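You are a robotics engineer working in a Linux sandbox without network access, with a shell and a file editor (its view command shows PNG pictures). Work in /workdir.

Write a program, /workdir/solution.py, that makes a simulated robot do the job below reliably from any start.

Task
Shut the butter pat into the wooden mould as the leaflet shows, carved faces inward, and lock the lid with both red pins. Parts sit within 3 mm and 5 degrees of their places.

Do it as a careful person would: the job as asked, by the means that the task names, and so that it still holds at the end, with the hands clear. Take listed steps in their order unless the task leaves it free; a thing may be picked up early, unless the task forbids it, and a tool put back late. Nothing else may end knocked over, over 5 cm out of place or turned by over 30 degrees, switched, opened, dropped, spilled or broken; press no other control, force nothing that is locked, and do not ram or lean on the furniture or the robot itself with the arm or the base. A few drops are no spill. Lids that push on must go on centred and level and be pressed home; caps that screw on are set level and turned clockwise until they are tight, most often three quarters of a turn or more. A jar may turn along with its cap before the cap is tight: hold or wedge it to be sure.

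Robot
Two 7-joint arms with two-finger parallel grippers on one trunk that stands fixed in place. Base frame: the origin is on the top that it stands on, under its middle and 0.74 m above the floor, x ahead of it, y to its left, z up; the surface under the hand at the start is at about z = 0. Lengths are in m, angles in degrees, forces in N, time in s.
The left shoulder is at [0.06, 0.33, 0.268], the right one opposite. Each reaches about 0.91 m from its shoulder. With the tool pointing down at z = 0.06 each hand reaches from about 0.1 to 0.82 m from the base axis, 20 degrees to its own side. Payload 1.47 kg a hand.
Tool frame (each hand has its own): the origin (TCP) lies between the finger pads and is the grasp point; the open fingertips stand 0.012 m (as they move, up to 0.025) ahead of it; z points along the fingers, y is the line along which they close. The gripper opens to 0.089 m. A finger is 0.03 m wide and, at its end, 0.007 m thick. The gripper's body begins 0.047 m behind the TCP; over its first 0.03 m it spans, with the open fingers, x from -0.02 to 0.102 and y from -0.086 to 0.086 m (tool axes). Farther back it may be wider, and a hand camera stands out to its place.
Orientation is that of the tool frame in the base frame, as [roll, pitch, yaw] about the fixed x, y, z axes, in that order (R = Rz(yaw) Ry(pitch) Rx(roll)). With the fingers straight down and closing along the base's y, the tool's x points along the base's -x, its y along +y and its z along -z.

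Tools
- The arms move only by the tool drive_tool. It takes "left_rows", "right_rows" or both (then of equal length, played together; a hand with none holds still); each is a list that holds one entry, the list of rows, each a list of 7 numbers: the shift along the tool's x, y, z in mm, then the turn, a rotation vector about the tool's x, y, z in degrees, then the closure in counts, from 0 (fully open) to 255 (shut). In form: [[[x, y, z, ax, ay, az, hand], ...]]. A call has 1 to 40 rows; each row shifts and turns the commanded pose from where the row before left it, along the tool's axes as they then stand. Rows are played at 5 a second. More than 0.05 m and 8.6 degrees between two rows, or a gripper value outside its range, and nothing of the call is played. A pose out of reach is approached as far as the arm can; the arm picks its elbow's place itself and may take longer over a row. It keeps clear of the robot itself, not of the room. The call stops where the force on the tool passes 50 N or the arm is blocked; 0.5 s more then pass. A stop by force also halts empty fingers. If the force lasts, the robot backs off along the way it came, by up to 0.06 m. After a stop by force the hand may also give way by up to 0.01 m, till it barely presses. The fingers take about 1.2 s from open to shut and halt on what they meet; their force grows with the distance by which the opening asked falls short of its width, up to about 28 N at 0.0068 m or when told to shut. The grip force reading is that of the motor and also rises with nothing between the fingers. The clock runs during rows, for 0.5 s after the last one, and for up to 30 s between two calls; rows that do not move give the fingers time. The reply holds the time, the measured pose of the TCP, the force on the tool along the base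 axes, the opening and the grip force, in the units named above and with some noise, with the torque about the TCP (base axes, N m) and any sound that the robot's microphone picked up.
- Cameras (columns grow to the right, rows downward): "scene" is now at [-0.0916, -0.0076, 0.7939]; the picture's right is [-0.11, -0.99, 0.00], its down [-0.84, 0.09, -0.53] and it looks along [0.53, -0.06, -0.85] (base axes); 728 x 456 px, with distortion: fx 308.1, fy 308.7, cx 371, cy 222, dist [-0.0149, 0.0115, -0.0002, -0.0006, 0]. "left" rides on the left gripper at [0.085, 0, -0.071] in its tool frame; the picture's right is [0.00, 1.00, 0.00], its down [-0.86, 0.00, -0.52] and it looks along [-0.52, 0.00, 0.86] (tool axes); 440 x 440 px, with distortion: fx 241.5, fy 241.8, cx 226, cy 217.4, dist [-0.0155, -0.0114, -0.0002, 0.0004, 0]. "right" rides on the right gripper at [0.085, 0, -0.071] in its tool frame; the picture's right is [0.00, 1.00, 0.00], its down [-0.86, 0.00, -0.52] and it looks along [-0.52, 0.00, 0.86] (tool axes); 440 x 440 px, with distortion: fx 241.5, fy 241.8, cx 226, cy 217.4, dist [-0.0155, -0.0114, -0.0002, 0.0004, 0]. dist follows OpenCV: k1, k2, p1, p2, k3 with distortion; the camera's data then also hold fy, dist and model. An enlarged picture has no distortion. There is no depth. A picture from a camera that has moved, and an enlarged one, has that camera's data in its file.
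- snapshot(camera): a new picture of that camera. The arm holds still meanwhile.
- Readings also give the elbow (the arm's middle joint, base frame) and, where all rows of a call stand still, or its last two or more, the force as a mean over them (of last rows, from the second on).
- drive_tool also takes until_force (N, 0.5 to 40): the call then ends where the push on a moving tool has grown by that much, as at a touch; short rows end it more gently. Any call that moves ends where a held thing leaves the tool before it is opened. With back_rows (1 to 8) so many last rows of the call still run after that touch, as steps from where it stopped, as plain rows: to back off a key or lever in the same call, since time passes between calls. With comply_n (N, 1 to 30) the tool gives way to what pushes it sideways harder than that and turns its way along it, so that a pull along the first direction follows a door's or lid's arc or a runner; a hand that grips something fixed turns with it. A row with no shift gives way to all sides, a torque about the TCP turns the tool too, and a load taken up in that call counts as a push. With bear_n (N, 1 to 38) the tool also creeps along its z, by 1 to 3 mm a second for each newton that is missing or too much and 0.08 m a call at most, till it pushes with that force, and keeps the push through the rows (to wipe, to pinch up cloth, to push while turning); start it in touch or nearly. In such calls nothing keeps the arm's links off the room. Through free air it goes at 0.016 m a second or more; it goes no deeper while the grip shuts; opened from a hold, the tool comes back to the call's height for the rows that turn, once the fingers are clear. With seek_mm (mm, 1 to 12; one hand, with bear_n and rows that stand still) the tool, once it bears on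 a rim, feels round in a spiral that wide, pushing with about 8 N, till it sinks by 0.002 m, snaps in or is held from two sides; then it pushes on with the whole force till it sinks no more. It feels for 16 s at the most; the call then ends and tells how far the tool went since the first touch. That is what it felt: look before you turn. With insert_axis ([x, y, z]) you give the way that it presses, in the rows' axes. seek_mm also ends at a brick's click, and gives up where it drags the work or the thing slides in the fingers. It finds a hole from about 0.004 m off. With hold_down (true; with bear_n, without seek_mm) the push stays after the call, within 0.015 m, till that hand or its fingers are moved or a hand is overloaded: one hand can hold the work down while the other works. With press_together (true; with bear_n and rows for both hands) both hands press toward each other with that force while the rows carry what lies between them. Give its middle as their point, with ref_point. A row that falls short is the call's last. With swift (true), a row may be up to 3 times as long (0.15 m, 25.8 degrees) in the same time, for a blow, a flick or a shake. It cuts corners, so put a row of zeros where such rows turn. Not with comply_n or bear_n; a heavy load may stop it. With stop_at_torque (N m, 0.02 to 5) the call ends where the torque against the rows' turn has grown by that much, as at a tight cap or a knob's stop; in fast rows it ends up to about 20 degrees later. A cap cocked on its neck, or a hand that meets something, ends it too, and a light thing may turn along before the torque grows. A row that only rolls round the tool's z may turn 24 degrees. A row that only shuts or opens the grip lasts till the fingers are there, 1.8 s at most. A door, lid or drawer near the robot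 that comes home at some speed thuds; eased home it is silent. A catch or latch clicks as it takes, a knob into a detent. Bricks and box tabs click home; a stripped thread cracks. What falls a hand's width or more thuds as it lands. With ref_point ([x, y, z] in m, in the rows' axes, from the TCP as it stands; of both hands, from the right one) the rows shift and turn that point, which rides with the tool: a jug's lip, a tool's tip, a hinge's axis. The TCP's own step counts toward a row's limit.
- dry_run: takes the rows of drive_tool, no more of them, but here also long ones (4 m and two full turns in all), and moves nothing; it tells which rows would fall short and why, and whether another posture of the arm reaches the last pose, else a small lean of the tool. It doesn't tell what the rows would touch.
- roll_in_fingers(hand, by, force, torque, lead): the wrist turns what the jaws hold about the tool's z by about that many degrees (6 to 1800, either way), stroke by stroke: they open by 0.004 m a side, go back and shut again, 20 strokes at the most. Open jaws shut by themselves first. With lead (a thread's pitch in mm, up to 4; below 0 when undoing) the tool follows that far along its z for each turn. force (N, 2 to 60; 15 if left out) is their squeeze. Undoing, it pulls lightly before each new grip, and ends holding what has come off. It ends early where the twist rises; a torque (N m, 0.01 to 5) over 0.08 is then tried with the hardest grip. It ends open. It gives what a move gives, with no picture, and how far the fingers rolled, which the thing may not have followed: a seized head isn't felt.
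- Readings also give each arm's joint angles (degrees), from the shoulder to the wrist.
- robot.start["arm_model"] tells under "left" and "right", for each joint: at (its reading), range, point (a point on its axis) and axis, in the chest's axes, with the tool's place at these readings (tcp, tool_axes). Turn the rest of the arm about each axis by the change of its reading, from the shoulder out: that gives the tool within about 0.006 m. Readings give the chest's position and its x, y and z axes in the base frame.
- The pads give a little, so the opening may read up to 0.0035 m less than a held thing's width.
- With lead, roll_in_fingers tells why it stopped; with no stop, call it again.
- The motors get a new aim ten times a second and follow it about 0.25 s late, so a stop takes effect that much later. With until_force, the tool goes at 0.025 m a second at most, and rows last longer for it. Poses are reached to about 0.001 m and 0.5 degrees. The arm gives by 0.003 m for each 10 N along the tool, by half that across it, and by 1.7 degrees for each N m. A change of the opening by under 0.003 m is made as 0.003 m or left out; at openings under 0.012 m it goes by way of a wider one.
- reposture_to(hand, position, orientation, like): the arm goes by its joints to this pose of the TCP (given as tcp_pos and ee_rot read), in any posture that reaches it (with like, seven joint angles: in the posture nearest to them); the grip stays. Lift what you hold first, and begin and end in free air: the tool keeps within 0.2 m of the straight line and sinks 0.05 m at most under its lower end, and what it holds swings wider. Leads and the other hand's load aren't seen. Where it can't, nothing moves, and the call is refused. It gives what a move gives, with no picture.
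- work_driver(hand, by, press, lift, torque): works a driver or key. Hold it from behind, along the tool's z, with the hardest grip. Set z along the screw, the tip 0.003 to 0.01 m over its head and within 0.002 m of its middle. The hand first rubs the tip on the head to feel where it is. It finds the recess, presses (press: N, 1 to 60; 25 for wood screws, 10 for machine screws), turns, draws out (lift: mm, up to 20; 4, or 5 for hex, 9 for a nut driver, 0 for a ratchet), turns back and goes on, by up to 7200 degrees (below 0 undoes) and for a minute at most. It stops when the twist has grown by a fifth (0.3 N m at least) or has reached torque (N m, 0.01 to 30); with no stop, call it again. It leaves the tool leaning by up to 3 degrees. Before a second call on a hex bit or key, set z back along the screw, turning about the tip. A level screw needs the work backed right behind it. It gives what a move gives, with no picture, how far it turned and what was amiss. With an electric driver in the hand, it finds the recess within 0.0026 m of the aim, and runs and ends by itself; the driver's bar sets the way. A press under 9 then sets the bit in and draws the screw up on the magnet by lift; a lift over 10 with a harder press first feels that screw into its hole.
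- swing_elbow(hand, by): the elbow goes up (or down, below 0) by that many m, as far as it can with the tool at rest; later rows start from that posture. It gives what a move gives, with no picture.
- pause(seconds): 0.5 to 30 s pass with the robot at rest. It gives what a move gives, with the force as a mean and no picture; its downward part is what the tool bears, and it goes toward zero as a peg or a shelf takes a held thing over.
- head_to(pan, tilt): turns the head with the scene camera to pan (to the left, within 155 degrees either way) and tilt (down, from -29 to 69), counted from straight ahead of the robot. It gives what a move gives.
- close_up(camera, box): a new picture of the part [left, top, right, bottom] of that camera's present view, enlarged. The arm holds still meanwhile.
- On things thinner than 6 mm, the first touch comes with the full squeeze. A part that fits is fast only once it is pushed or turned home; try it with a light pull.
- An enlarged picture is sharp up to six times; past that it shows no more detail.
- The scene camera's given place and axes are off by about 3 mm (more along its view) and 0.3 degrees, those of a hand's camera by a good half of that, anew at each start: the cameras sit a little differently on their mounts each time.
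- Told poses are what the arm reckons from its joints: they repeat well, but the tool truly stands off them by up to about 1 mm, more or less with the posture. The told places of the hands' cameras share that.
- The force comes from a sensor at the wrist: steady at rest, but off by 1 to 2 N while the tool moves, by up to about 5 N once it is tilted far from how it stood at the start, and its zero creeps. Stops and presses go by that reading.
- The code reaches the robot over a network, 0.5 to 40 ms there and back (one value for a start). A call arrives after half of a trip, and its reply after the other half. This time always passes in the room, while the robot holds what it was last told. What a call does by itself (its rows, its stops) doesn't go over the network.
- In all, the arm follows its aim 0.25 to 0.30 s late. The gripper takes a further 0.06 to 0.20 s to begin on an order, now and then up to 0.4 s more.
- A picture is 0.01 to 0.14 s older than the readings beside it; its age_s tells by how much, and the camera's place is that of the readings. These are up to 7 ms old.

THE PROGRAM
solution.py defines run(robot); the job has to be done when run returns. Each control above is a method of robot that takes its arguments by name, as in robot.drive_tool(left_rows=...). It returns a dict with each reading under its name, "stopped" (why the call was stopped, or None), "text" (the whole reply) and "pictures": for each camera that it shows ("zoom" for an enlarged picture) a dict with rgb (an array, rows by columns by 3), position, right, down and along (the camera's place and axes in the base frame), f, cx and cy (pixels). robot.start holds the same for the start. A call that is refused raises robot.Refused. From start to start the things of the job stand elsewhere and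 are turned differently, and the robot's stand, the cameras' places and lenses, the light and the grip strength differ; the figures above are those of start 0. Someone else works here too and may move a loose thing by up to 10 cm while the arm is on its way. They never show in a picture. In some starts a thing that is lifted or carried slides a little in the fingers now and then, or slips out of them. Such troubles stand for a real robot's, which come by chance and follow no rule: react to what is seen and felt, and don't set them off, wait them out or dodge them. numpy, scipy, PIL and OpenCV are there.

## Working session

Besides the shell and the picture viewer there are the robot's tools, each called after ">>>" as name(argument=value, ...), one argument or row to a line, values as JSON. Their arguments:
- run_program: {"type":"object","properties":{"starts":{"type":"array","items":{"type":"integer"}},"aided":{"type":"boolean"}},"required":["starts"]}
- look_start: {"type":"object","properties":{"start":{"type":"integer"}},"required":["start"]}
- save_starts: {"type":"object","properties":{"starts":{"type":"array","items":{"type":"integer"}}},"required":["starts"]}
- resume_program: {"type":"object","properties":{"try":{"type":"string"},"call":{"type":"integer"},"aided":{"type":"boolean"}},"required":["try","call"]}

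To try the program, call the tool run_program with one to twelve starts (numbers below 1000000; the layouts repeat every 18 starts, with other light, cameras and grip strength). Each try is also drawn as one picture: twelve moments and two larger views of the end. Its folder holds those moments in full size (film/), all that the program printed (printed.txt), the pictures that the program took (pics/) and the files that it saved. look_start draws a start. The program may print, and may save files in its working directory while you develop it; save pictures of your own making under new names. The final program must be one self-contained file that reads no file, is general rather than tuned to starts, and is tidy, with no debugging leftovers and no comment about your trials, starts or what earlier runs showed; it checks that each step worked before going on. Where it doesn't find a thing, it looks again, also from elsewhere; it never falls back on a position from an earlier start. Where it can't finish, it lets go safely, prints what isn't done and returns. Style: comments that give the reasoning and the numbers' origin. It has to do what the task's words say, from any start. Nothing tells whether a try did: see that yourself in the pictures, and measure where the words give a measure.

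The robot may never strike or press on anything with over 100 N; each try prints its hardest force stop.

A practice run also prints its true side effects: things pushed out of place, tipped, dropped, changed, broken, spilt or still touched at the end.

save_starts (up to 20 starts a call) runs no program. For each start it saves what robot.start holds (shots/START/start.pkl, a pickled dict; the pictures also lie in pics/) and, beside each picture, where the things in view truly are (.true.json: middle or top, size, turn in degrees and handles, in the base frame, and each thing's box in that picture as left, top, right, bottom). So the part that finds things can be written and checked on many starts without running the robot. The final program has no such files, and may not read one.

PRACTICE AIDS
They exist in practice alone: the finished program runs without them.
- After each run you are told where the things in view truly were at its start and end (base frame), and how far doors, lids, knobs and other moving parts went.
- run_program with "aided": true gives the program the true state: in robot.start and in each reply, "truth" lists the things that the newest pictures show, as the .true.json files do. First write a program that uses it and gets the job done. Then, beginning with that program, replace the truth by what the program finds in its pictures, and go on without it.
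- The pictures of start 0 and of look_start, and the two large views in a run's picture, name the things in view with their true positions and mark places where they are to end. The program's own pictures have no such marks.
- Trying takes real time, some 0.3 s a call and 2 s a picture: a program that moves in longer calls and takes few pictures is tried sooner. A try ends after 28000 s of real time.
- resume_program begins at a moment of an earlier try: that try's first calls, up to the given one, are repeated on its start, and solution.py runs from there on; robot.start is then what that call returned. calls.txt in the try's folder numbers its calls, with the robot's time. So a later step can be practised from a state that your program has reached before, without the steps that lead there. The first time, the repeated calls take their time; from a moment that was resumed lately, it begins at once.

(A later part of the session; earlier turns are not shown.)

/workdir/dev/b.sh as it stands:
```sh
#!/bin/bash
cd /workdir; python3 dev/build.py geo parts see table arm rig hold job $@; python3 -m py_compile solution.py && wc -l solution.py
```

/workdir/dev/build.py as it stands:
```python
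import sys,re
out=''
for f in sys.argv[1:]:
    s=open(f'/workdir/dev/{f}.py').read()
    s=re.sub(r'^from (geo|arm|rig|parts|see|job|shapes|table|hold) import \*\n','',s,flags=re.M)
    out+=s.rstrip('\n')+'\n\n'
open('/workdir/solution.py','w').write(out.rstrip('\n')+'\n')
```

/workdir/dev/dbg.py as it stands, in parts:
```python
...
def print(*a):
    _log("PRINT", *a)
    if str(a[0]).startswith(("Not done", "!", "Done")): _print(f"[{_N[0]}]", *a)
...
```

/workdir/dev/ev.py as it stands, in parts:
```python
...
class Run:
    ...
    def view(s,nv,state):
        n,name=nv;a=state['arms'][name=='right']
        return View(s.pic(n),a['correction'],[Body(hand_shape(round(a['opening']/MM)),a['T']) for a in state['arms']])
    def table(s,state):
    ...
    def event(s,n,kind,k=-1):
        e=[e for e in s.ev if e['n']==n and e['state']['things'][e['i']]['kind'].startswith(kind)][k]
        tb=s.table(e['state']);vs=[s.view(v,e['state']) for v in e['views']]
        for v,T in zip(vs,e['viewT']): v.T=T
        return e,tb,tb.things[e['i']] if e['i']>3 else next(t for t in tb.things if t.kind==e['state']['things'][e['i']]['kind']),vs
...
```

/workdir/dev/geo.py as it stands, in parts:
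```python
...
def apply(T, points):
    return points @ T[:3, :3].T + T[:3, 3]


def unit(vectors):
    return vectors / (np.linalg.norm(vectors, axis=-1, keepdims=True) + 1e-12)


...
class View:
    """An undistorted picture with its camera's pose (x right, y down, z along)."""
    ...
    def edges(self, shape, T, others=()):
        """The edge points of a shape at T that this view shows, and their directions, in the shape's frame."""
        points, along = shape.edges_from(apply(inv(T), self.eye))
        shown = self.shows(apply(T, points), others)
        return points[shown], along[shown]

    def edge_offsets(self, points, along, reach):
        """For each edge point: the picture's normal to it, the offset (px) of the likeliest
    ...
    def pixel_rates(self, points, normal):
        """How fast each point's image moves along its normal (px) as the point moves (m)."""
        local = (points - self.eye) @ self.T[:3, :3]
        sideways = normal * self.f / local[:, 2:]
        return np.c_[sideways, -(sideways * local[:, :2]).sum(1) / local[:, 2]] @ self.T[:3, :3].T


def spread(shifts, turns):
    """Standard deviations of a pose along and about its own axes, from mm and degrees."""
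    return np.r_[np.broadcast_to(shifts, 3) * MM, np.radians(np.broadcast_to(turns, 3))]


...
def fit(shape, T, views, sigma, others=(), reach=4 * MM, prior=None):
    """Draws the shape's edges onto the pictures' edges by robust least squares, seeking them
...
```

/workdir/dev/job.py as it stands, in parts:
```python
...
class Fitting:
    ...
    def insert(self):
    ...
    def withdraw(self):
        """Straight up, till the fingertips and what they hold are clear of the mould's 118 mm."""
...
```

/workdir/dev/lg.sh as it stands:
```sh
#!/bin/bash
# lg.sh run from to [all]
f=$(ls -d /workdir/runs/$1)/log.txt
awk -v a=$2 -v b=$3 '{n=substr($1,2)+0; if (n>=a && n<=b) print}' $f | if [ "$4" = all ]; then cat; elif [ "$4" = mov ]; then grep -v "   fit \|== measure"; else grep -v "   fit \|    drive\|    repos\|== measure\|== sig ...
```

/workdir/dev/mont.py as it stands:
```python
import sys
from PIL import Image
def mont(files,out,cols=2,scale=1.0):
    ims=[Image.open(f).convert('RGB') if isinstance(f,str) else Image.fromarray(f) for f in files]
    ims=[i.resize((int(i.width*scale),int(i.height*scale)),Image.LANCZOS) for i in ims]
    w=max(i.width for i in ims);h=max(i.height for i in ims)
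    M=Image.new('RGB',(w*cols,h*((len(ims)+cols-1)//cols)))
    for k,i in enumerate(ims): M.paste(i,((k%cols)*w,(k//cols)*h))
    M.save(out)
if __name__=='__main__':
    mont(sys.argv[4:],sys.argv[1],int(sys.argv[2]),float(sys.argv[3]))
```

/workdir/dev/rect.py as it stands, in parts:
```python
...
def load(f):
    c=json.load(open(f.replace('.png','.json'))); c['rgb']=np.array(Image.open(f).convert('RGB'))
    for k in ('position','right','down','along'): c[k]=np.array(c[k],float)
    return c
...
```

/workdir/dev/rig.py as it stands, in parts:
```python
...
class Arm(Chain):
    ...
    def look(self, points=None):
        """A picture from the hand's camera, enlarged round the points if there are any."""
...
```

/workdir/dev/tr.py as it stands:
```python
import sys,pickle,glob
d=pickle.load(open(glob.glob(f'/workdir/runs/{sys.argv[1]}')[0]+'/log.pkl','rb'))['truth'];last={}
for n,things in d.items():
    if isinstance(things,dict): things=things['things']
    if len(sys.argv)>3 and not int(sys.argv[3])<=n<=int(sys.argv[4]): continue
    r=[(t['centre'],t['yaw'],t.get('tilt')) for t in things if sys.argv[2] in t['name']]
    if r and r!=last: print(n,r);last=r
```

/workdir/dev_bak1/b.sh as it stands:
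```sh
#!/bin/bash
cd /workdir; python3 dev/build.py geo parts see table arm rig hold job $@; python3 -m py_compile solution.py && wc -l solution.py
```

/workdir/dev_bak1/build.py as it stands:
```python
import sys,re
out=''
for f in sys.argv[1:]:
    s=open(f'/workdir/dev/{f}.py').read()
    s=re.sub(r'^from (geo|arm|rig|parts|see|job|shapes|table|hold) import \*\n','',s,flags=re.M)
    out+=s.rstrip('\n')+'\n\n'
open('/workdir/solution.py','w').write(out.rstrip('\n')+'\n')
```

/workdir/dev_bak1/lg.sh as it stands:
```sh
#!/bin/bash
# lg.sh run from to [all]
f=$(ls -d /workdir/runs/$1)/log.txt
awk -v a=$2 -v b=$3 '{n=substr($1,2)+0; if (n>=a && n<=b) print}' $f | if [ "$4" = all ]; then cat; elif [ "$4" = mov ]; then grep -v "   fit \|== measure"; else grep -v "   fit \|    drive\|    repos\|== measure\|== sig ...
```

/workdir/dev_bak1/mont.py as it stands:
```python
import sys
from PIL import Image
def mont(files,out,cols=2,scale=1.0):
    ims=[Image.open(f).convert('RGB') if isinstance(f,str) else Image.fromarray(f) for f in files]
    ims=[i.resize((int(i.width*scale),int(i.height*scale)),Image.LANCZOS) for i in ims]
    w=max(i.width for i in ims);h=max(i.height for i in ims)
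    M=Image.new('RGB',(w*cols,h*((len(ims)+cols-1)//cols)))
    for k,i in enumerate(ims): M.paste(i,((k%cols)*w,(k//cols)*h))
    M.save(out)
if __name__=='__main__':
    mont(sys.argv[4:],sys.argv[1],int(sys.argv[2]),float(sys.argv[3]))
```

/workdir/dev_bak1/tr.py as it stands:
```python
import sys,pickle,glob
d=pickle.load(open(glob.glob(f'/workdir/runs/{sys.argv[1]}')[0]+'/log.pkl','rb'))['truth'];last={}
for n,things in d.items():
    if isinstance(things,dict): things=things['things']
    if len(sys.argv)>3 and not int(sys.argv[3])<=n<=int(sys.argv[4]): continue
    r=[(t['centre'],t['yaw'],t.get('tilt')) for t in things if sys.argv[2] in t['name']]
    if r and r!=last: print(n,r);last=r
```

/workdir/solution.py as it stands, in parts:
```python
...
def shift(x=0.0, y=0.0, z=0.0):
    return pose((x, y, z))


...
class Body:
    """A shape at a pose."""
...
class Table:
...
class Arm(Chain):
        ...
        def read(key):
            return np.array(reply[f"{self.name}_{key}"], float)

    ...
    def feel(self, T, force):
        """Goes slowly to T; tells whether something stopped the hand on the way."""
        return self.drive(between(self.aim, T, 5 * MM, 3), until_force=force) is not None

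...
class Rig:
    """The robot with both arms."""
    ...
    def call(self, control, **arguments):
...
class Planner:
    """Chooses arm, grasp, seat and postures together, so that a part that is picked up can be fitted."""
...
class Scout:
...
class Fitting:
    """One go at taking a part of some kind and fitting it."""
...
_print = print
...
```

```bash
cd /workdir; for s in 54 55 57; do echo == $s; a=$(grep -m1 "== run butter" runs/012_start$s/log.txt | sed 's/^\[\([0-9]*\).*/\1/'); b=$(grep -m1 "== run lid" runs/012_start$s/log.txt | sed 's/^\[\([0-9]*\).*/\1/'); dev/lg.sh 012_start$s $a $b mov | grep -A60 "== insert butter" | grep -v "TEXT\|== " | cut -c1-150 | tail -32 | awk 'NR<3 || /slid|off seat/ || NR>22'; python3 dev/tr.py 012_start$s butter\ pat $((b-12)) $b;  python3 dev/tr.py 012_start$s "mould base" $((b-12)) $b; done
```

```text
== 54
[287 356s]     drive r 1 (446.3,-84.1,110.9 y-25.7 t16.0) F[ 0.3 -0.2 -0.9] o52.5 g18.9  
[288 357s]     drive r 1 (446.3,-82.8,108.5 y-25.7 t16.0) F[ 0.   0.  -0.9] o52.5 g19.5  
[294 359s]   slid [-0.85  1.44  0.54 -1.5  -0.03  0.  ] off seat [-0.68  1.2  27.93 -1.79  0.03  0.02] m0.72
[299 363s]   slid [ 1.16 -1.58 -0.3   0.91 -0.54 -0.01] off seat [ 0.1  -1.76 68.54  0.88 -0.32 -0.12] m0.65
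[313 375s]     drive r 1 (446.7,-83.6,109.1 y-25.9 t15.3) F[ 0.7  0.  -0.6] o52.5 g19.0  
[314 376s]     drive r 1 (446.7,-83.9,106.4 y-25.9 t15.2) F[ 0.1  0.2 -0.8] o52.5 g19.8  
[315 377s]     drive r 1 (446.7,-83.6,103.8 y-25.5 t15.7) F[ 0.3  0.  -0.6] o52.5 g19.4  
[316 377s]     drive r 1 (446.7,-84.1,101.9 y-25.9 t15.3) F[ 0.5  0.1 -0.9] o52.5 g19.0  
[319 377s]   slid [-1.36  1.35  0.16 -1.37  0.91 -0.  ] off seat [-0.93  0.92 27.94 -1.45  0.96 -0.1 ] m0.69
[320 380s]     drive r 1 (446.7,-84.1,101.9 y-25.9 t15.3) F[0.4 0.1 0.5] o66.7 g0.1  
[321 381s]     drive r 6 (446.4,-84.0,131.6 y-25.9 t15.3) F[0.3 0.1 0. ] o66.7 g0.1  
[322 383s]     drive r 7 (445.9,-83.8,165.5 y-25.9 t15.3) F[0.2 0.  0.1] o66.7 g0.0  
[325 383s]   off seat [-0.72  2.25  2.07  0.38  0.06 -0.05] m0.90
[325 383s]   off seat [-0.72  2.25  2.07  0.38  0.06 -0.05] m0.90
313 [([0.452, -0.087, 0.076], 145.0, 0)]
314 [([0.452, -0.087, 0.073], 145.0, 0)]
315 [([0.452, -0.087, 0.071], 146.0, 0)]
316 [([0.452, -0.087, 0.069], 145.0, 0)]
320 [([0.451, -0.086, 0.041], 144.0, 0)]
313 [([0.451, -0.088, 0.058], 64.0, 0)]
== 55
[285 348s]   slid [ 0.26 -1.18 -0.51 -0.26 -1.14  0.  ] off seat [  0.28  -0.48 121.64   0.19  -1.3   -0.22] m0.89
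[286 349s]     drive l 1 (255.5,103.5,197.4 y-14.3 t1.2) F[ 0.3  0.  -1. ] o54.9 g1.4  
[290 352s]   slid [-0.27  0.15 -0.63  0.16  0.36 -0.  ] off seat [ 0.22  0.66 70.4   0.04  0.18 -0.35] m0.93
[309 366s]     drive l 1 (254.5,103.4,100.7 y-13.6 t0.7) F[ 0.3 -0.1 -0.9] o54.9 g2.2  
[312 366s]   slid [-0.15  0.06  0.42  0.79  1.53 -0.  ] off seat [-0.32 -0.06 25.47  0.54  1.27  0.53] m0.94
[313 368s]     drive l 1 (254.5,103.3,100.7 y-13.6 t0.7) F[0.3 0.1 0.2] o66.8 g0.0  
[314 370s]     drive l 6 (254.6,103.9,131.7 y-13.6 t0.7) F[0.4 0.1 0. ] o66.8 g0.0  
[315 372s]     drive l 7 (254.6,103.5,165.7 y-13.6 t0.7) F[0.3 0.  0. ] o66.8 g0.1  
[318 372s]   off seat [-0.53  0.87  1.04 -0.24 -0.4  -0.08] m0.89
[318 372s]   off seat [-0.53  0.87  1.04 -0.24 -0.4  -0.08] m0.89
306 [([0.255, 0.103, 0.074], 47.0, 1)]
307 [([0.255, 0.103, 0.071], 47.0, 1)]
308 [([0.255, 0.104, 0.069], 47.0, 1)]
309 [([0.255, 0.103, 0.067], 48.0, 1)]
313 [([0.254, 0.105, 0.041], 49.0, 0)]
306 [([0.255, 0.103, 0.058], 31.0, 0)]
== 57
[288 340s]   slid [-1.23  0.87 -0.54 -0.8   0.98  0.  ] off seat [ -2.75   0.17 122.49  -0.74   0.84  -0.11] m0.77
[289 342s]     drive l 1 (289.6,151.4,194.0 y-38.9 t14.3) F[-0.1  0.2 -1.1] o54.7 g3.8  
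[293 345s]   slid [0.51 0.21 0.36 0.92 0.23 0.  ] off seat [-0.6  -0.47 70.2   0.89  0.49 -0.13] m0.82
[313 358s]   slid [ 0.62 -0.33  0.13 -1.18 -1.38 -0.01] off seat [ 1.27 -0.46 29.7  -1.12 -1.55  0.19] m0.77
[314 361s]     drive l 1 (289.9,152.5,101.9 y-38.6 t13.6) F[ 0.1 -0.2  0. ] o66.6 g0.0  
[315 363s]     drive l 6 (289.6,152.8,132.0 y-38.6 t13.5) F[-0.2 -0.1 -0.2] o66.6 g0.1  
[316 364s]     drive l 7 (289.8,153.2,164.8 y-38.6 t13.6) F[ 0.  -0.2  0. ] o66.6 g0.0  
[319 364s]   off seat [ 3.52  5.92  0.87 -0.03 -1.6  -0.28] m0.99
[319 364s]   off seat [ 3.52  5.92  0.87 -0.03 -1.6  -0.28] m0.99
307 [([0.285, 0.156, 0.078], 146.0, 1)]
308 [([0.285, 0.156, 0.075], 146.0, 1)]
309 [([0.285, 0.157, 0.073], 146.0, 1)]
310 [([0.285, 0.157, 0.07], 146.0, 1)]
313 [([0.285, 0.156, 0.07], 146.0, 1)]
314 [([0.29, 0.16, 0.041], 139.0, 0)]
307 [([0.284, 0.156, 0.058], -174.0, 0)]
```

```bash
cd /workdir; for s in 54 55 57; do echo == $s; a=$(grep -m1 "== pick butter" runs/012_start$s/log.txt | sed 's/^\[\([0-9]*\).*/\1/'); dev/lg.sh 012_start$s $a $((a+12)) mov | grep -v "joints allow a turn about the tool's z of: \[[-0-9., ]*\]$" | cut -c1-220; done; python3 - <<'EOF'
import pickle
d=pickle.load(open('/workdir/runs/012_start54/log.pkl','rb'))['truth']
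for n in (200,300,330):
    t=d[n]; t=t['things'] if isinstance(t,dict) else t
    print([x for x in t if 'butter pat' in x['name']])
EOF
cat runs/012_start54/printed.txt | tail -5; ls runs/012_start54
```

```text
== 54
[256 318s] == pick butter 
[257 319s]     drive r 2 (728.6,-207.1,83.3 y0.0 t15.4) F[0.5 0.  0.2] o77.5 g0.1  
[258 320s]     drive r 6 (735.7,-207.5,55.4 y0.0 t15.4) F[0.2 0.2 0.3] o77.5 g0.0  
[259 323s]     drive r 1 (735.7,-207.7,56.3 y0.0 t15.4) F[0.4 0.2 0.5] o52.1 g19.9 stopped in row 1 (right hand): the held thing left the tool; the commanded pose is now the measured one 
[260 324s]     drive r 1 (735.7,-207.7,56.3 y0.0 t15.4) F[0.4 0.3 0.2] o52.5 g19.5  
[261 325s]     drive r 6 (735.6,-206.9,85.1 y0.0 t15.4) F[ 0.4  0.4 -1.1] o52.5 g19.2  
[261 325s] == bring butter
[262 330s]     drive r 19 (446.0,-85.5,193.8 y-26.0 t15.1) F[ 0.4 -0.2 -0.9] o52.5 g19.3  
[264 332s]     repos l 0 (385.7,702.5,409.7 y59.9 t16.4) F[ 0.5 -0.2 -0.3] o18.5 g0.0  dq3
[265 335s]     repos l 0 (540.5,522.3,481.4 y49.6 t83.2) F[ 0.1 -0.1 -1.3] o18.5 g0.0  dq1
[266 337s]     repos l 0 (489.3,265.5,385.6 y-5.5 t81.6) F[ 0.3 -0.1 -0.7] o18.5 g0.0  dq1
[267 340s]     repos l 0 (428.6,132.0,209.7 y-3.9 t67.3) F[ 0.2  0.  -0.8] o18.5 g0.1  dq2
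[267 340s] == insert butter
[267 340s] == sight butter
== 55
[274 331s] == pick butter 
[275 332s]     drive l 2 (223.7,-200.9,94.9 y0.0 t0.2) F[0.2 0.2 0.4] o77.5 g0.1  
[276 334s]     drive l 6 (223.8,-200.3,66.6 y0.0 t0.2) F[0.2 0.1 0.1] o77.5 g0.1  
[277 335s]     drive l 1 (224.1,-200.9,67.1 y0.0 t0.2) F[0.2 0.6 0.6] o54.9 g2.2  
[278 337s]     drive l 6 (223.8,-200.6,96.8 y0.0 t0.2) F[ 0.4  0.  -1. ] o54.9 g2.0  
[278 337s] == bring butter
[279 338s]     repos r 0 (187.8,-850.1,369.6 y-75.1 t4.1) F[0.1 0.1 0.2] o18.5 g0.1  dq9
[280 343s]     drive l 18 (253.7,102.7,196.3 y-14.4 t0.3) F[-0.2 -0.2 -0.8] o54.9 g2.0  
[282 347s]     repos r 0 (550.1,-399.2,388.5 y89.9 t45.9) F[1.5 0.4 2.5] o18.5 g0.0  dq1
[283 348s]     repos r 0 (354.7,-105.3,188.5 y115.8 t76.1) F[5.2 0.9 2.5] o18.5 g0.1  dq1
[283 348s] == insert butter
[283 348s] == sight butter
[285 348s]   slid [ 0.26 -1.18 -0.51 -0.26 -1.14  0.  ] off seat [  0.28  -0.48 121.64   0.19  -1.3   -0.22] m0.89
[286 349s]     drive l 1 (255.5,103.5,197.4 y-14.3 t1.2) F[ 0.3  0.  -1. ] o54.9 g1.4  
[286 349s] == pass_gate butter 0.06
== 57
[278 322s] == pick butter 
[279 323s]     drive l 2 (181.1,-125.2,89.6 y-29.5 t4.3) F[-0.1  0.3  0.4] o78.1 g0.1  
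[280 325s]     drive l 6 (182.2,-123.6,61.2 y-29.5 t4.3) F[0.2 0.  0.2] o78.1 g0.1  
[281 326s]     drive l 1 (182.1,-123.7,61.3 y-29.5 t4.3) F[ 0.2 -0.2  0.7] o54.7 g3.7  
[282 328s]     drive l 6 (182.5,-123.5,91.6 y-29.5 t4.2) F[ 0.1  0.1 -1. ] o54.7 g3.5  
[282 328s] == bring butter
[283 333s]     drive l 17 (289.0,154.1,194.3 y-39.1 t15.0) F[ 0.  -0.2 -0.7] o54.7 g4.0  
[285 338s]     repos r 0 (547.3,-279.4,348.9 y97.6 t56.6) F[-0.2 -0.8 -0.3] o30.1 g0.0  dq4
[286 340s]     repos r 0 (350.5,-67.0,187.3 y106.6 t76.2) F[-0.5 -0.6 -0.6] o30.1 g0.1  dq3
[286 340s] == insert butter
[286 340s] == sight butter
[288 340s]   slid [-1.23  0.87 -0.54 -0.8   0.98  0.  ] off seat [ -2.75   0.17 122.49  -0.74   0.84  -0.11] m0.77
[289 342s]     drive l 1 (289.6,151.4,194.0 y-38.9 t14.3) F[-0.1  0.2 -1.1] o54.7 g3.8  
[289 342s] == pass_gate butter 0.06
[290 345s]     drive l 11 (288.9,151.6,142.1 y-38.9 t14.3) F[-0.1 -0.1 -0.9] o54.7 g3.7  
[290 345s] == sight butter
[{'name': 'butter pat', 'centre': [0.741, -0.209, 0.023], 'size': [0.056, 0.056, 0.046], 'yaw': 172.0, 'tilt': 0, 'foot_top_z': [0.0, 0.046]}]
[{'name': 'butter pat', 'centre': [0.451, -0.087, 0.107], 'size': [0.056, 0.056, 0.046], 'yaw': 145.0, 'tilt': 0, 'foot_top_z': [0.084, 0.13]}]
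[{'name': 'butter pat', 'centre': [0.451, -0.086, 0.041], 'size': [0.056, 0.056, 0.046], 'yaw': 144.0, 'tilt': 0, 'foot_top_z': [0.018, 0.064]}]
[440] ! Go 1 at a pin failed: the pin sits 3 mm and 0 degrees off its place
[456] ! Go 2 at a pin failed: no hand can take the pin to its place
[469] ! Go 3 at a pin failed: no hand can take the pin to its place
[482] ! Go 4 at a pin failed: no hand can take the pin to its place
[482] Not done: pin, pin; no hand can take the pin to its place.
calls.txt
film
film.png
log.pkl
log.txt
pics
printed.txt
solution.py
```

```bash
cd /workdir; for r in runs/008_* runs/009* runs/010_*; do echo == $r; for a in $(grep "== pick butter" $r/log.txt | sed 's/^\[\([0-9]*\).*/\1/'); do dev/lg.sh $(basename $r) $a $((a+5)) mov | grep -v "joints allow a turn about the tool's z of: \[[-0-9., ]*\]$" | grep "drive\|pause" | cut -c1-200; done; done; head -c 1500 runs/012_start54/calls.txt | tail -5; sed -n '259,261p' runs/012_start54/calls.txt | cut -c1-300; cat dev/x2.py
```

```text
== runs/008_start0
== runs/008_start2
[174 215s]     drive l 1 (187.5,850.6,370.0 y75.4 t4.3) F[-0.6 -0.1 -0.4] o78.0 g0.1  
== runs/008_start3
== runs/009_start2
== runs/010_start0
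[259 344s]     drive r 2 (720.9,-207.0,109.5 y0.2 t15.0) F[ 0.2 -0.2  0.5] o77.5 g0.1 
[260 346s]     drive r 11 (735.6,-206.6,56.4 y0.2 t15.1) F[ 0.  -0.1  0.7] o77.5 g0.0 
[261 349s]     drive r 1 (735.5,-206.6,56.9 y0.2 t15.0) F[ 0.4 -0.1  0.5] o56.1 g1.0 stopped in row 1 (right hand): the held thing left the tool; the commanded pose is now the measured one
[262 351s]     drive r 6 (735.3,-207.0,86.3 y0.2 t15.0) F[ 0.  -0.2 -0.4] o54.2 g3.2 
== runs/010_start2
[233 303s]     drive l 1 (188.5,-134.0,121.2 y150.2 t0.2) F[-0.3  0.1 -0.2] o78.0 g0.0 
[234 306s]     drive l 11 (189.0,-134.0,66.5 y150.2 t0.2) F[-0.4  0.3  0. ] o78.0 g0.1 
[235 307s]     drive l 1 (189.0,-134.1,66.6 y150.2 t0.4) F[-0.4 -0.2  0.3] o54.9 g3.8 
[236 309s]     drive l 6 (189.0,-134.4,96.7 y150.2 t0.4) F[-0.3  0.5 -1.5] o54.9 g3.7 
[237 316s]     drive l 26 (245.3,143.5,194.3 y5.5 t0.5) F[-0.6  0.1 -1.1] o54.9 g4.3 
== runs/010_start3
[272 358s]     drive l 3 (162.7,-116.4,115.1 y0.7 t15.8) F[-0.3  0.5 -0.1] o77.5 g0.0 
[273 360s]     drive l 11 (176.9,-119.3,61.8 y0.7 t15.8) F[-0.3  0.5 -0.1] o78.1 g0.0 
[274 361s]     drive l 1 (177.0,-119.3,61.8 y0.7 t15.8) F[-0.4  0.4 -0.1] o54.0 g0.0 
[275 363s]     drive l 6 (177.5,-119.0,91.6 y0.7 t15.8) F[0.  0.1 0. ] o54.0 g0.1 
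[276 366s]     drive l 6 (177.7,-119.0,121.5 y0.7 t15.8) F[ 0.1  0.1 -0.2] o54.0 g0.0 
[322 453s]     drive l 1 (127.3,-148.5,109.0 y0.1 t15.0) F[0.1 0.1 0.3] o78.1 g0.1 
[323 456s]     drive l 11 (113.2,-148.4,56.3 y0.1 t15.1) F[ 0.3 -0.1  0. ] o78.1 g0.0 
[324 457s]     drive l 1 (113.2,-148.5,56.5 y0.1 t15.1) F[ 0.1 -0.3  0.8] o54.7 g3.8 
[325 459s]     drive l 6 (112.5,-148.4,86.0 y0.0 t15.0) F[ 0.5 -0.1 -1.2] o54.7 g4.0 
== runs/010_start5
[213 278s]     drive l 2 (193.6,-109.7,120.1 y119.9 t0.1) F[-0.4  0.1  0. ] o77.5 g0.0 
[214 281s]     drive l 11 (194.6,-109.9,65.8 y119.9 t0.0) F[-0.4 -0.4  0.1] o77.5 g0.0 
[215 283s]     drive l 1 (194.6,-109.9,66.1 y119.9 t0.1) F[-0.5 -0.3  0.9] o54.4 g4.5 
[216 284s]     drive l 6 (194.7,-109.8,96.5 y119.9 t0.1) F[-0.1 -0.3 -1. ] o54.4 g4.8 
[217 291s]     drive l 27 (193.0,142.0,195.7 y-21.9 t0.3) F[-0.4 -0.6 -1. ] o54.4 g5.1 
69 101.3 s close_up
70 102.6 s drive_tool
71 104.4 s drive_tool
72 107.1 s drive_tool
73 107.259 322.9 s drive_tool
260 323.6 s drive_tool
261 325.4 s drive_tool
from rig import *
import time,pickle
def run(robot):
    rig=Rig(robot);L,R=rig.arms;t0=time.time();log=[]
    things={}
    def learn(r):
        tr=r.get('truth') or []
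        for t in (tr['things'] if isinstance(tr,dict) else tr): things[(t['name'],tuple(t['centre']))]=t
    learn(robot.start)
    for a in rig.arms:
        a.move(shift(z=max(0,.37-a.T[2,3]))@a.T)
    for op in (WIDEST,.03,0):
        for a in rig.arms:
            a.set_opening(op)
            h=a.opening/2+.016
            pic=rig.close_up(a.name,robot.start['pictures'][a.name],a.T@CAMERA,apply(a.T,np.array(box((-.018,.018),(-h,h),(-.015,.027)))))
            log.append(('finger',pic,a.T,a.name,a.opening))
    for a in rig.arms:
        a.set_opening(WIDEST)
        a.travel(PARKED,[])
    r=rig.call('head_to',pan=0,tilt=60)
    r=rig.call('snapshot',camera='scene');learn(r);log.append(('scene',r['pictures']['scene'],None,None,None))
    for u in (95,360):
      for v in (50,185):
        r=rig.call('close_up',camera='scene',box=[u,v,u+291,v+182]);learn(r);log.append(('tile',r['pictures']['zoom'],None,None,None))
    print(time.time()-t0,rig.call('pause',seconds=.5)['clock'])
    pickle.dump((log,list(things.values())),open('log.pkl','wb'))grep: runs/009_start2/log.txt: No such file or directory
```

```bash
cd /workdir; cat > dev/rs.py <<'EOF'
# rs.py run call statename experiment : builds a solution.py that goes on from a logged state
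import sys,pickle,zlib,base64,glob,subprocess,numpy as np
run,n,name,exp=sys.argv[1:5]
log=pickle.load(open(glob.glob(f'/workdir/runs/{run}')[0]+'/log.pkl','rb'))
st=log['states'][int(n),name] if name!='-' else [v for k,v in log['states'].items() if k[0]<=int(n)][-1]
start=dict(log['start']);start.pop('truth',None)
start['pictures']={k:{**v,'rgb':np.zeros_like(v['rgb'])} for k,v in start['pictures'].items()}
blob=base64.b64encode(zlib.compress(pickle.dumps((st,start)))).decode()
subprocess.run(['/workdir/dev/b.sh','dbg'])
s=open('/workdir/solution.py').read()
s+=f'''
import zlib, base64
_BLOB = "{blob}"
def _run(robot):
    st, start = pickle.loads(zlib.decompress(base64.b64decode(_BLOB)))
    class Proxy:
        def __getattr__(self, k): return getattr(robot, k)
    p = Proxy(); p.start = start; _N[0] = {n}
    rig, table = Rig(p), Table(); rig.area = st["area"]
    for t, d in zip(table.things, st["things"]): vars(t).update(d)
    held = [t for t in table.things if t.held]
    for a, d in zip(rig.arms, st["arms"]):
        vars(a).update(d)
        if a.load is not None: a.load = Body(held[0].shape, a.load)
    scout = Scout(rig, table, Planner(rig, table)); f = None
    if st["fitting"]:
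        d = st["fitting"]; f = Fitting(scout, d["kind"]); f.seat, f.home = d["seat"], d["home"]
        f.thing = None if d["thing"] is None else table.things[d["thing"]]
        f.arm, f.watcher = (next((a for a in rig.arms if a.name == d[k]), None) for k in ("arm", "watcher"))
    _FIT[0] = f
    rig.call("pause", seconds=0.5); _N[0] = {n}
    experiment(rig, table, scout, f)
def truth(name):
    t = _TRUTH[max(_TRUTH)]; t = t["things"] if isinstance(t, dict) else t
    return [x for x in t if name in x["name"]]
'''+open(f'/workdir/dev/{exp}.py').read()
open('/workdir/solution.py','w').write(s)
EOF
cat > dev/e1.py <<'EOF'
def experiment(rig, table, scout, f):
    arm = f.arm
    at = arm.aim @ shift(z=0.035)
    arm.feel(at, 4.5)
    def rows(cl):
        r = rig.call("drive_tool", **{arm.name + "_rows": [[[0, 0, 0, 0, 0, 0, c] for c in cl]]}); arm.closure = cl[-1]
        _print(cl, f"t{r['clock']:.1f} o{arm.opening*1e3:.1f} g{arm.squeeze}", (r["stopped"] or "")[:50])
    for seq in ([[102], [102]], [[88], [102], [102]], [[88], [102] * 4], [[60, 70, 80, 90, 102, 102]], [[88], [100], [100]], [[88], [104]], [[88], [106]], [[102], [102]]):
        for cl in seq: rows(cl)
        rows([31])
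EOF
python3 dev/rs.py 012_start54 256 pick e1
```

```text
1959 solution.py
```

>>> resume_program(
  try="012_start54",
  call=256,
  aided=true,
)

```text
start 54: the program ran to its end; ended at 352 s after 27 calls; force stops 0; side effects: none; picture: runs/013_start54/film.png
truly, at the start (base frame, m): butter mould base middle [0.451, -0.088, 0.058], turned 64.0 degrees; tall carved side middle [0.163, 0.06, 0.044], turned 6.0 degrees; low carved side middle [0.169, 0.001, 0.04], turned 6.0 degrees; tall carved side middle [0.175, -0.059, 0.044], turned 6.0 degrees; low carved side middle [0.181, -0.119, 0.04], turned 6.0 degrees; butter pat middle [0.741, -0.209, 0.023], turned 172.0 degrees; mould lid middle [0.704, 0.033, 0.035], turned -161.0 degrees; locking pin middle [0.76, -0.09, 0.027], turned 0.0 degrees; locking pin middle [0.825, -0.09, 0.027], turned 0.0 degrees; slotted rack middle [0.172, -0.029, 0.011], turned 6.0 degrees
truly, at the end (base frame, m): butter mould base middle [0.451, -0.088, 0.058], turned 64.0 degrees; tall carved side middle [0.487, -0.106, 0.044], turned -116.0 degrees; low carved side middle [0.469, -0.052, 0.048], turned -26.0 degrees; tall carved side middle [0.415, -0.071, 0.044], turned 64.0 degrees; low carved side middle [0.433, -0.125, 0.048], turned 154.0 degrees; butter pat middle [0.742, -0.208, 0.023], turned 171.0 degrees; mould lid middle [0.704, 0.033, 0.035], turned -161.0 degrees; locking pin middle [0.76, -0.09, 0.027], turned 0.0 degrees; locking pin middle [0.825, -0.09, 0.027], turned 0.0 degrees; butter board middle [0.74, -0.025, 0.013], turned 0.0 degrees; thermos pump button middle [0.48, 0.71, 0.304], slid to -0.0 (shut 0.0, open 0.026); pump thermos lid middle [0.48, 0.709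, 0.275], turned to 0.0 degrees (shut 0.0, open 100.0); pump thermos middle [0.48, 0.709, 0.135], turned 0.0 degrees; dinner plate middle [0.22, 0.63, 0.021], turned -90.0 degrees; butter mould leaflet middle [0.761, 0.249, 0.133], turned 4.0 degrees
truly, parts that move: thermos pump button slides from 0 (shut) to 26 (open) mm: -0 at the start, -0 to -0 on the way, -0 at the end; pump thermos lid turns from 0 (shut) to 100 (open) degrees: 0 at the start, 0 to 0 on the way, 0 at the end
[102] t323.2 o52.1 g19.8 stopped in row 1 (right hand): the held thing left
[102] t323.9 o52.5 g19.6 
[31] t325.1 o77.5 g0.0 
[88] t326.2 o58.7 g0.0 
[102] t327.1 o53.5 g8.0 
[102] t328.4 o54.5 g2.8 
[31] t329.7 o78.5 g0.0 
[88] t330.8 o58.4 g0.1 
[102, 102, 102, 102] t332.3 o54.5 g2.4 
[31] t333.6 o78.5 g0.1 
[60, 70, 80, 90, 102, 102] t335.8 o54.5 g2.2 
[31] t336.9 o78.5 g0.0 
[88] t338.0 o58.4 g0.1 
[100] t339.8 o56.8 g1.1 stopped in row 1 (right hand): the held thing left
[100] t340.5 o54.8 g2.2 
[31] t341.6 o78.5 g0.1 
[88] t342.8 o58.4 g0.1 
[104] t343.7 o54.1 g4.0 
[31] t344.8 o77.9 g0.2 
[88] t346.1 o58.1 g0.0 
[106] t347.1 o53.5 g6.9 
[31] t348.4 o78.5 g0.0 
[102] t350.2 o63.4 g0.1 
[102] t350.7 o54.8 g3.5 stopped in row 1 (right hand): the held thing left
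[31] t351.9 o77.5 g0.1
```

```bash
cd /workdir; cat > dev/e1.py <<'EOF'
def experiment(rig, table, scout, f):
    arm = f.arm
    at = arm.aim @ shift(z=0.035)
    arm.feel(at, 4.5)
    r = rig.robot.dry_run(**{arm.name + "_rows": [[[0, 0, 0, 0, 0, 0, 31]]]}); _print(list(r)[:8])
    def rows(cl, n=0):
        r = rig.call("drive_tool", **{arm.name + "_rows": [[[0.3 * (-1) ** _N[0], 0, 0, 0, 0, 0, c] for c in cl]]}); arm.closure = cl[-1]
        out = f"t{r['clock']:.2f} o{arm.opening*1e3:.1f} g{arm.squeeze} " + (r["stopped"] or "")[:50]
        for k in range(n):
            time.sleep(0.06); r = rig.call("close_up", camera="scene", box=[0, 0, 122, 76]); out += f" | {r['clock']%10:.2f} {arm.opening*1e3:.1f} {arm.squeeze}"
        _print(cl, out)
    for seq in ([[102]], [[102]], [[88, 88, 88], [102]], [[88, 88, 88], [100]], [[88, 88, 88], [102]]):
        for cl in seq: rows(cl, 8 if cl is seq[-1] else 0)
        rows([31] * 4)
    rows([255] * 8); arm.look(f.thing.corners); rows([31] * 4); arm.look(f.thing.corners)
EOF
python3 dev/rs.py 012_start54 256 pick e1
```

```text
1959 solution.py
```

>>> resume_program(
  try="012_start54",
  call=256,
  aided=true,
)

```text
start 54: the program ran to its end; ended at 323 s after 5 calls; force stops 0; side effects: mould butter is still touched; picture: runs/014_start54/film.png
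truly, at the start (base frame, m): butter mould base middle [0.451, -0.088, 0.058], turned 64.0 degrees; tall carved side middle [0.163, 0.06, 0.044], turned 6.0 degrees; low carved side middle [0.169, 0.001, 0.04], turned 6.0 degrees; tall carved side middle [0.175, -0.059, 0.044], turned 6.0 degrees; low carved side middle [0.181, -0.119, 0.04], turned 6.0 degrees; butter pat middle [0.741, -0.209, 0.023], turned 172.0 degrees; mould lid middle [0.704, 0.033, 0.035], turned -161.0 degrees; locking pin middle [0.76, -0.09, 0.027], turned 0.0 degrees; locking pin middle [0.825, -0.09, 0.027], turned 0.0 degrees; slotted rack middle [0.172, -0.029, 0.011], turned 6.0 degrees
truly, at the end (base frame, m): butter mould base middle [0.451, -0.088, 0.058], turned 64.0 degrees; tall carved side middle [0.487, -0.106, 0.044], turned -116.0 degrees; low carved side middle [0.469, -0.052, 0.048], turned -26.0 degrees; tall carved side middle [0.415, -0.071, 0.044], turned 64.0 degrees; low carved side middle [0.433, -0.125, 0.048], turned 154.0 degrees; butter pat middle [0.741, -0.208, 0.023], turned 172.0 degrees; mould lid middle [0.704, 0.033, 0.035], turned -161.0 degrees; locking pin middle [0.76, -0.09, 0.027], turned 0.0 degrees; locking pin middle [0.825, -0.09, 0.027], turned 0.0 degrees; butter board middle [0.74, -0.025, 0.013], turned 0.0 degrees; thermos pump button middle [0.48, 0.71, 0.304], slid to -0.0 (shut 0.0, open 0.026); pump thermos lid middle [0.48, 0.709, 0.275], turned to 0.0 degrees (shut 0.0, open 100.0); pump thermos middle [0.48, 0.709, 0.135], turned 0.0 degrees; dinner plate middle [0.22, 0.63, 0.021], turned -90.0 degrees; butter mould leaflet middle [0.761, 0.249, 0.133], turned 4.0 degrees
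truly, parts that move: thermos pump button slides from 0 (shut) to 26 (open) mm: -0 at the start, -0 to -0 on the way, -0 at the end; pump thermos lid turns from 0 (shut) to 100 (open) degrees: 0 at the start, 0 to 0 on the way, 0 at the end
['stopped', 'text', 'every row is in reach', 'truth', 'pictures']
^^^^^
  File "solution.py", line 1981, in _run
    experiment(rig, table, scout, f)
    ~~~~~~~~~~^^^^^^^^^^^^^^^^^^^^^^
  File "solution.py", line 1997, in experiment
    for cl in seq: rows(cl, 8 if cl is seq[-1] else 0)
                   ~~~~^^^^^^^^^^^^^^^^^^^^^^^^^^^^^^^
  File "solution.py", line 1994, in rows
    time.sleep(0.06); r = rig.call("close_up", camera="scene", box=[0, 0, 122, 76]); out += f" | {r['clock']%10:.2f} {arm.opening*1e3:.1f} {arm.squeeze}"
                                                                                                  ~^^^^^^^^^
KeyError: 'clock'
```

```bash
cd /workdir; sed -i 's/rig.call("close_up", camera="scene", box=\[0, 0, 122, 76\])/rig.call("snapshot", camera="right")/; /dry_run/d' dev/e1.py; python3 dev/rs.py 012_start54 256 pick e1
```

```text
1959 solution.py
```

>>> resume_program(
  try="012_start54",
  call=256,
  aided=true,
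)

```text
start 54: the program ran to its end; ended at 323 s after 4 calls; force stops 0; side effects: mould butter is still touched; picture: runs/015_start54/film.png
truly, at the start (base frame, m): butter mould base middle [0.451, -0.088, 0.058], turned 64.0 degrees; tall carved side middle [0.163, 0.06, 0.044], turned 6.0 degrees; low carved side middle [0.169, 0.001, 0.04], turned 6.0 degrees; tall carved side middle [0.175, -0.059, 0.044], turned 6.0 degrees; low carved side middle [0.181, -0.119, 0.04], turned 6.0 degrees; butter pat middle [0.741, -0.209, 0.023], turned 172.0 degrees; mould lid middle [0.704, 0.033, 0.035], turned -161.0 degrees; locking pin middle [0.76, -0.09, 0.027], turned 0.0 degrees; locking pin middle [0.825, -0.09, 0.027], turned 0.0 degrees; slotted rack middle [0.172, -0.029, 0.011], turned 6.0 degrees
truly, at the end (base frame, m): butter mould base middle [0.451, -0.088, 0.058], turned 64.0 degrees; tall carved side middle [0.487, -0.106, 0.044], turned -116.0 degrees; low carved side middle [0.469, -0.052, 0.048], turned -26.0 degrees; tall carved side middle [0.415, -0.071, 0.044], turned 64.0 degrees; low carved side middle [0.433, -0.125, 0.048], turned 154.0 degrees; butter pat middle [0.741, -0.208, 0.023], turned 172.0 degrees; mould lid middle [0.704, 0.033, 0.035], turned -161.0 degrees; locking pin middle [0.76, -0.09, 0.027], turned 0.0 degrees; locking pin middle [0.825, -0.09, 0.027], turned 0.0 degrees; butter board middle [0.74, -0.025, 0.013], turned 0.0 degrees; thermos pump button middle [0.48, 0.71, 0.304], slid to -0.0 (shut 0.0, open 0.026); pump thermos lid middle [0.48, 0.709, 0.275], turned to 0.0 degrees (shut 0.0, open 100.0); pump thermos middle [0.48, 0.709, 0.135], turned 0.0 degrees; dinner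 plate middle [0.22, 0.63, 0.021], turned -90.0 degrees; butter mould leaflet middle [0.761, 0.249, 0.133], turned 4.0 degrees
truly, parts that move: thermos pump button slides from 0 (shut) to 26 (open) mm: -0 at the start, -0 to -0 on the way, -0 at the end; pump thermos lid turns from 0 (shut) to 100 (open) degrees: 0 at the start, 0 to 0 on the way, 0 at the end
n run
    try: _run(robot)
         ~~~~^^^^^^^
  File "solution.py", line 1981, in _run
    experiment(rig, table, scout, f)
    ~~~~~~~~~~^^^^^^^^^^^^^^^^^^^^^^
  File "solution.py", line 1996, in experiment
    for cl in seq: rows(cl, 8 if cl is seq[-1] else 0)
                   ~~~~^^^^^^^^^^^^^^^^^^^^^^^^^^^^^^^
  File "solution.py", line 1993, in rows
    time.sleep(0.06); r = rig.call("snapshot", camera="right"); out += f" | {r['clock']%10:.2f} {arm.opening*1e3:.1f} {arm.squeeze}"
                                                                             ~^^^^^^^^^
KeyError: 'clock'
```

```bash
cd /workdir; cat > dev/e1.py <<'EOF'
def experiment(rig, table, scout, f):
    arm = f.arm
    at = arm.aim @ shift(z=0.035)
    arm.feel(at, 4.5)
    def rows(cl, n=0, dx=0.3):
        r = rig.call("drive_tool", **{arm.name + "_rows": [[[dx * (-1) ** _N[0], 0, 0, 0, 0, 0, c] for c in cl]]}); arm.closure = cl[-1]
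        out = f"t{r['clock']:.2f} o{arm.opening*1e3:.1f} g{arm.squeeze} " + (r["stopped"] or "")[:50]
        for k in range(n):
            r = rig.call("pause", seconds=0.5); out += f" | {r['clock']%10:.2f} {arm.opening*1e3:.1f} {arm.squeeze}"
        if n: _print(cl, out)
    for seq in ([[102]], [[102]], [[102]], [[102, 102]], [[88, 88, 88], [102]], [[88, 88, 88], [100]], [[88, 88, 88], [102]], [[88, 88, 88], [100]], [[88, 88, 88], [104]]):
        for cl in seq: rows(cl, 3 if cl is seq[-1] else 0)
        rows([31] * 4)
    rows([255] * 8, 1); arm.look(f.thing.corners); rows([31] * 4); arm.look(f.thing.corners); f.withdraw()
EOF
python3 dev/rs.py 012_start54 256 pick e1
```

```text
1959 solution.py
```

>>> resume_program(
  try="012_start54",
  call=256,
  aided=true,
)

```text
start 54: the program ran to its end; ended at 396 s after 59 calls; force stops 0; side effects: none; picture: runs/016_start54/film.png
truly, at the start (base frame, m): butter mould base middle [0.451, -0.088, 0.058], turned 64.0 degrees; tall carved side middle [0.163, 0.06, 0.044], turned 6.0 degrees; low carved side middle [0.169, 0.001, 0.04], turned 6.0 degrees; tall carved side middle [0.175, -0.059, 0.044], turned 6.0 degrees; low carved side middle [0.181, -0.119, 0.04], turned 6.0 degrees; butter pat middle [0.741, -0.209, 0.023], turned 172.0 degrees; mould lid middle [0.704, 0.033, 0.035], turned -161.0 degrees; locking pin middle [0.76, -0.09, 0.027], turned 0.0 degrees; locking pin middle [0.825, -0.09, 0.027], turned 0.0 degrees; slotted rack middle [0.172, -0.029, 0.011], turned 6.0 degrees
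truly, at the end (base frame, m): butter mould base middle [0.451, -0.088, 0.058], turned 64.0 degrees; tall carved side middle [0.487, -0.106, 0.044], turned -116.0 degrees; low carved side middle [0.469, -0.052, 0.048], turned -26.0 degrees; tall carved side middle [0.415, -0.071, 0.044], turned 64.0 degrees; low carved side middle [0.433, -0.125, 0.048], turned 154.0 degrees; butter pat middle [0.741, -0.208, 0.023], turned 171.0 degrees; mould lid middle [0.704, 0.033, 0.035], turned -161.0 degrees; locking pin middle [0.76, -0.09, 0.027], turned 0.0 degrees; locking pin middle [0.825, -0.09, 0.027], turned 0.0 degrees; butter board middle [0.74, -0.025, 0.013], turned 0.0 degrees; thermos pump button middle [0.48, 0.71, 0.304], slid to -0.0 (shut 0.0, open 0.026); pump thermos lid middle [0.48, 0.709, 0.275], turned to 0.0 degrees (shut 0.0, open 100.0); pump thermos middle [0.48, 0.709, 0.135], turned 0.0 degrees; dinner plate middle [0.22, 0.63, 0.021], turned -90.0 degrees
truly, parts that move: thermos pump button slides from 0 (shut) to 26 (open) mm: -0 at the start, -0 to -0 on the way, -0 at the end; pump thermos lid turns from 0 (shut) to 100 (open) degrees: 0 at the start, 0 to 0 on the way, 0 at the end
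[102] t323.20 o52.1 g19.3 stopped in row 1 (right hand): the held thing left | 4.20 52.5 19.2 | 5.20 52.5 19.4 | 6.20 52.5 19.4
[102] t330.20 o52.5 g0.1  | 1.20 54.5 2.9 | 2.20 54.5 2.7 | 3.20 54.5 2.4
[102] t336.30 o54.5 g2.0  | 7.30 54.5 3.0 | 8.30 54.5 3.0 | 9.30 54.5 2.9
[102, 102] t343.30 o52.8 g19.2  | 4.30 54.5 3.1 | 5.30 54.5 3.0 | 6.30 54.5 3.3
[102] t350.60 o54.5 g2.7  | 1.70 54.5 2.7 | 2.70 54.5 3.3 | 3.70 54.5 3.5
[100] t357.80 o54.1 g6.3  | 8.90 54.8 1.8 | 9.90 54.8 1.6 | 0.90 54.8 1.5
[102] t365.00 o54.1 g6.4  | 6.00 63.4 0.0 | 7.10 52.1 18.8 | 8.10 54.5 3.6
[100] t373.20 o62.7 g0.1 stopped in row 1 (right hand): the held thing left | 4.20 54.8 1.6 | 5.20 54.8 1.5 | 6.20 54.8 1.6
[104] t380.40 o54.5 g4.1  | 1.40 54.5 3.2 | 2.40 54.5 3.0 | 3.40 54.5 3.9
[255, 255, 255, 255, 255, 255, 255, 255] t387.90 o52.1 g23.2  | 8.90 52.1 22.1
```

```bash
cd /workdir; ls runs/016_start54/pics | tail; python3 - <<'EOF'
import pickle,glob,sys
sys.path.insert(0,'dev')
from mont import mont
from PIL import Image
import numpy as np
d=pickle.load(open('/workdir/runs/016_start54/log.pkl','rb'))['truth']
for n in (min(d),max(d)):
    t=d[n]; t=t['things'] if isinstance(t,dict) else t
    print([x for x in t if 'butter pat' in x['name']])
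fs=sorted(glob.glob('runs/016_start54/pics/*zoom*.png'))[-2:]
mont([np.array(Image.open(f).convert('RGB')) for f in fs],'pics/a.png',2,1)
EOF
grep -A8 "== pick lid" runs/012_start55/log.txt | grep drive | cut -c1-120
```

```text
291_zoom.json
291_zoom.png
349_zoom.json
349_zoom.png
351_zoom.json
351_zoom.png
[{'name': 'butter pat', 'centre': [0.741, -0.209, 0.023], 'size': [0.056, 0.056, 0.046], 'yaw': 172.0, 'tilt': 0, 'foot_top_z': [0.0, 0.046]}]
[{'name': 'butter pat', 'centre': [0.741, -0.208, 0.023], 'size': [0.056, 0.056, 0.046], 'yaw': 171.0, 'tilt': 0, 'foot_top_z': [0.0, 0.046]}]
[332 389s]     drive l 2 (321.0,-289.0,94.8 y-9.1 t0.4) F[0.2 0.  0. ] o54.9 g0.1  
[333 390s]     drive l 6 (321.3,-288.8,66.3 y-9.1 t0.4) F[ 0.3 -0.1  0.4] o54.9 g0.0  
[334 392s]     drive l 1 (321.3,-288.7,66.4 y-9.1 t0.4) F[0.2 0.3 0.4] o29.9 g19.6  
[335 393s]     drive l 6 (321.0,-289.2,96.3 y-9.1 t0.4) F[ 0.4 -0.2 -1.1] o29.9 g19.9  
[336 398s]     drive l 20 (253.6,102.4,195.0 y-58.8 t0.3) F[ 0.4  0.  -1.1] o29.9 g19.5  
```

View /workdir/pics/a.png

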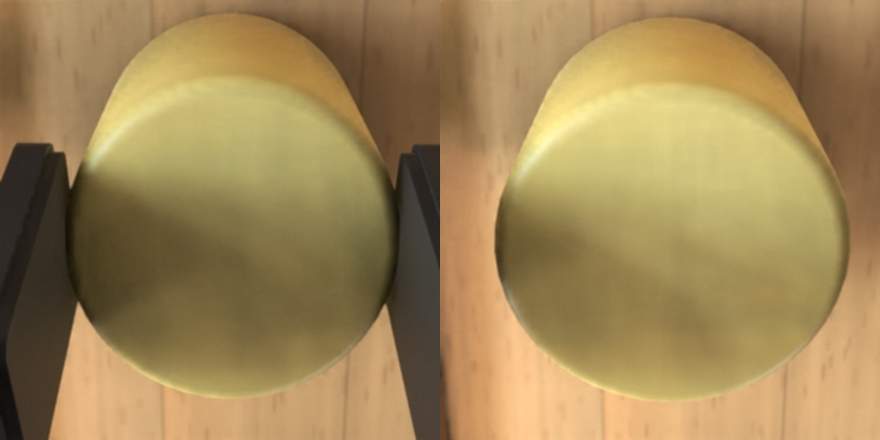

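```bash
cd /workdir; cat > dev/t3.py <<'EOF'
from ev import *
import json
r=Run('012_start54');e,tb,th,vs=r.event(256,'butter')
def radii(v,T):
    f=fit(th.shape,T,[v],spread(5,(3,3,.01)));T=f.T
    pts,al=v.edges(th.shape,T)
    n,off,c=v.edge_offsets(apply(T,pts),al@T[:3,:3].T,12)
    W=apply(T,pts);rate=v.pixel_rates(W,n);rad=unit((W-T[:3,3])*[1,1,0]);k=(rate*rad).sum(1)
    ang=np.degrees(np.arctan2(rad[:,1],rad[:,0]))%360;ok=(c>.02)&(abs(k)>.5*np.linalg.norm(rate,axis=1))
    print(f.match,[ (a,round(float(np.median((off/k)[ok&(abs(ang-a)<15)]))*1e3,2)) for a in range(0,360,30) if (ok&(abs(ang-a)<15)).any()])
radii(vs[0],e['T'])
for n in('349','351'):
    f=f'runs/016_start54/pics/{n}_zoom.png';d=json.load(open(f[:-3]+'json'));d['rgb']=np.array(Image.open(f).convert('RGB'))
    radii(View(d,e['state']['arms'][1]['correction']),e['T'])
EOF
python3 dev/t3.py
```

```text
0.9422931674915085 [(0, -0.02), (30, 0.01), (60, -0.02), (90, -0.01), (120, 0.12), (150, -0.0), (180, -0.05), (210, -0.53), (240, -0.19), (270, -0.01), (300, 0.01), (330, -0.0)]
0.6869936532497272 [(0, 1.63), (30, 1.11), (60, -0.01), (90, -0.32), (120, 0.05), (150, 0.25), (180, 0.77), (210, -0.13), (240, -0.16), (270, -0.55), (300, 0.0), (330, 1.1)]
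0.8527949971285257 [(0, -0.05), (30, -0.06), (60, 0.02), (90, -0.07), (120, 0.02), (150, -0.56), (180, -0.56), (210, -0.98), (240, -0.02), (270, -0.12), (300, 0.01), (330, -0.0)]
```

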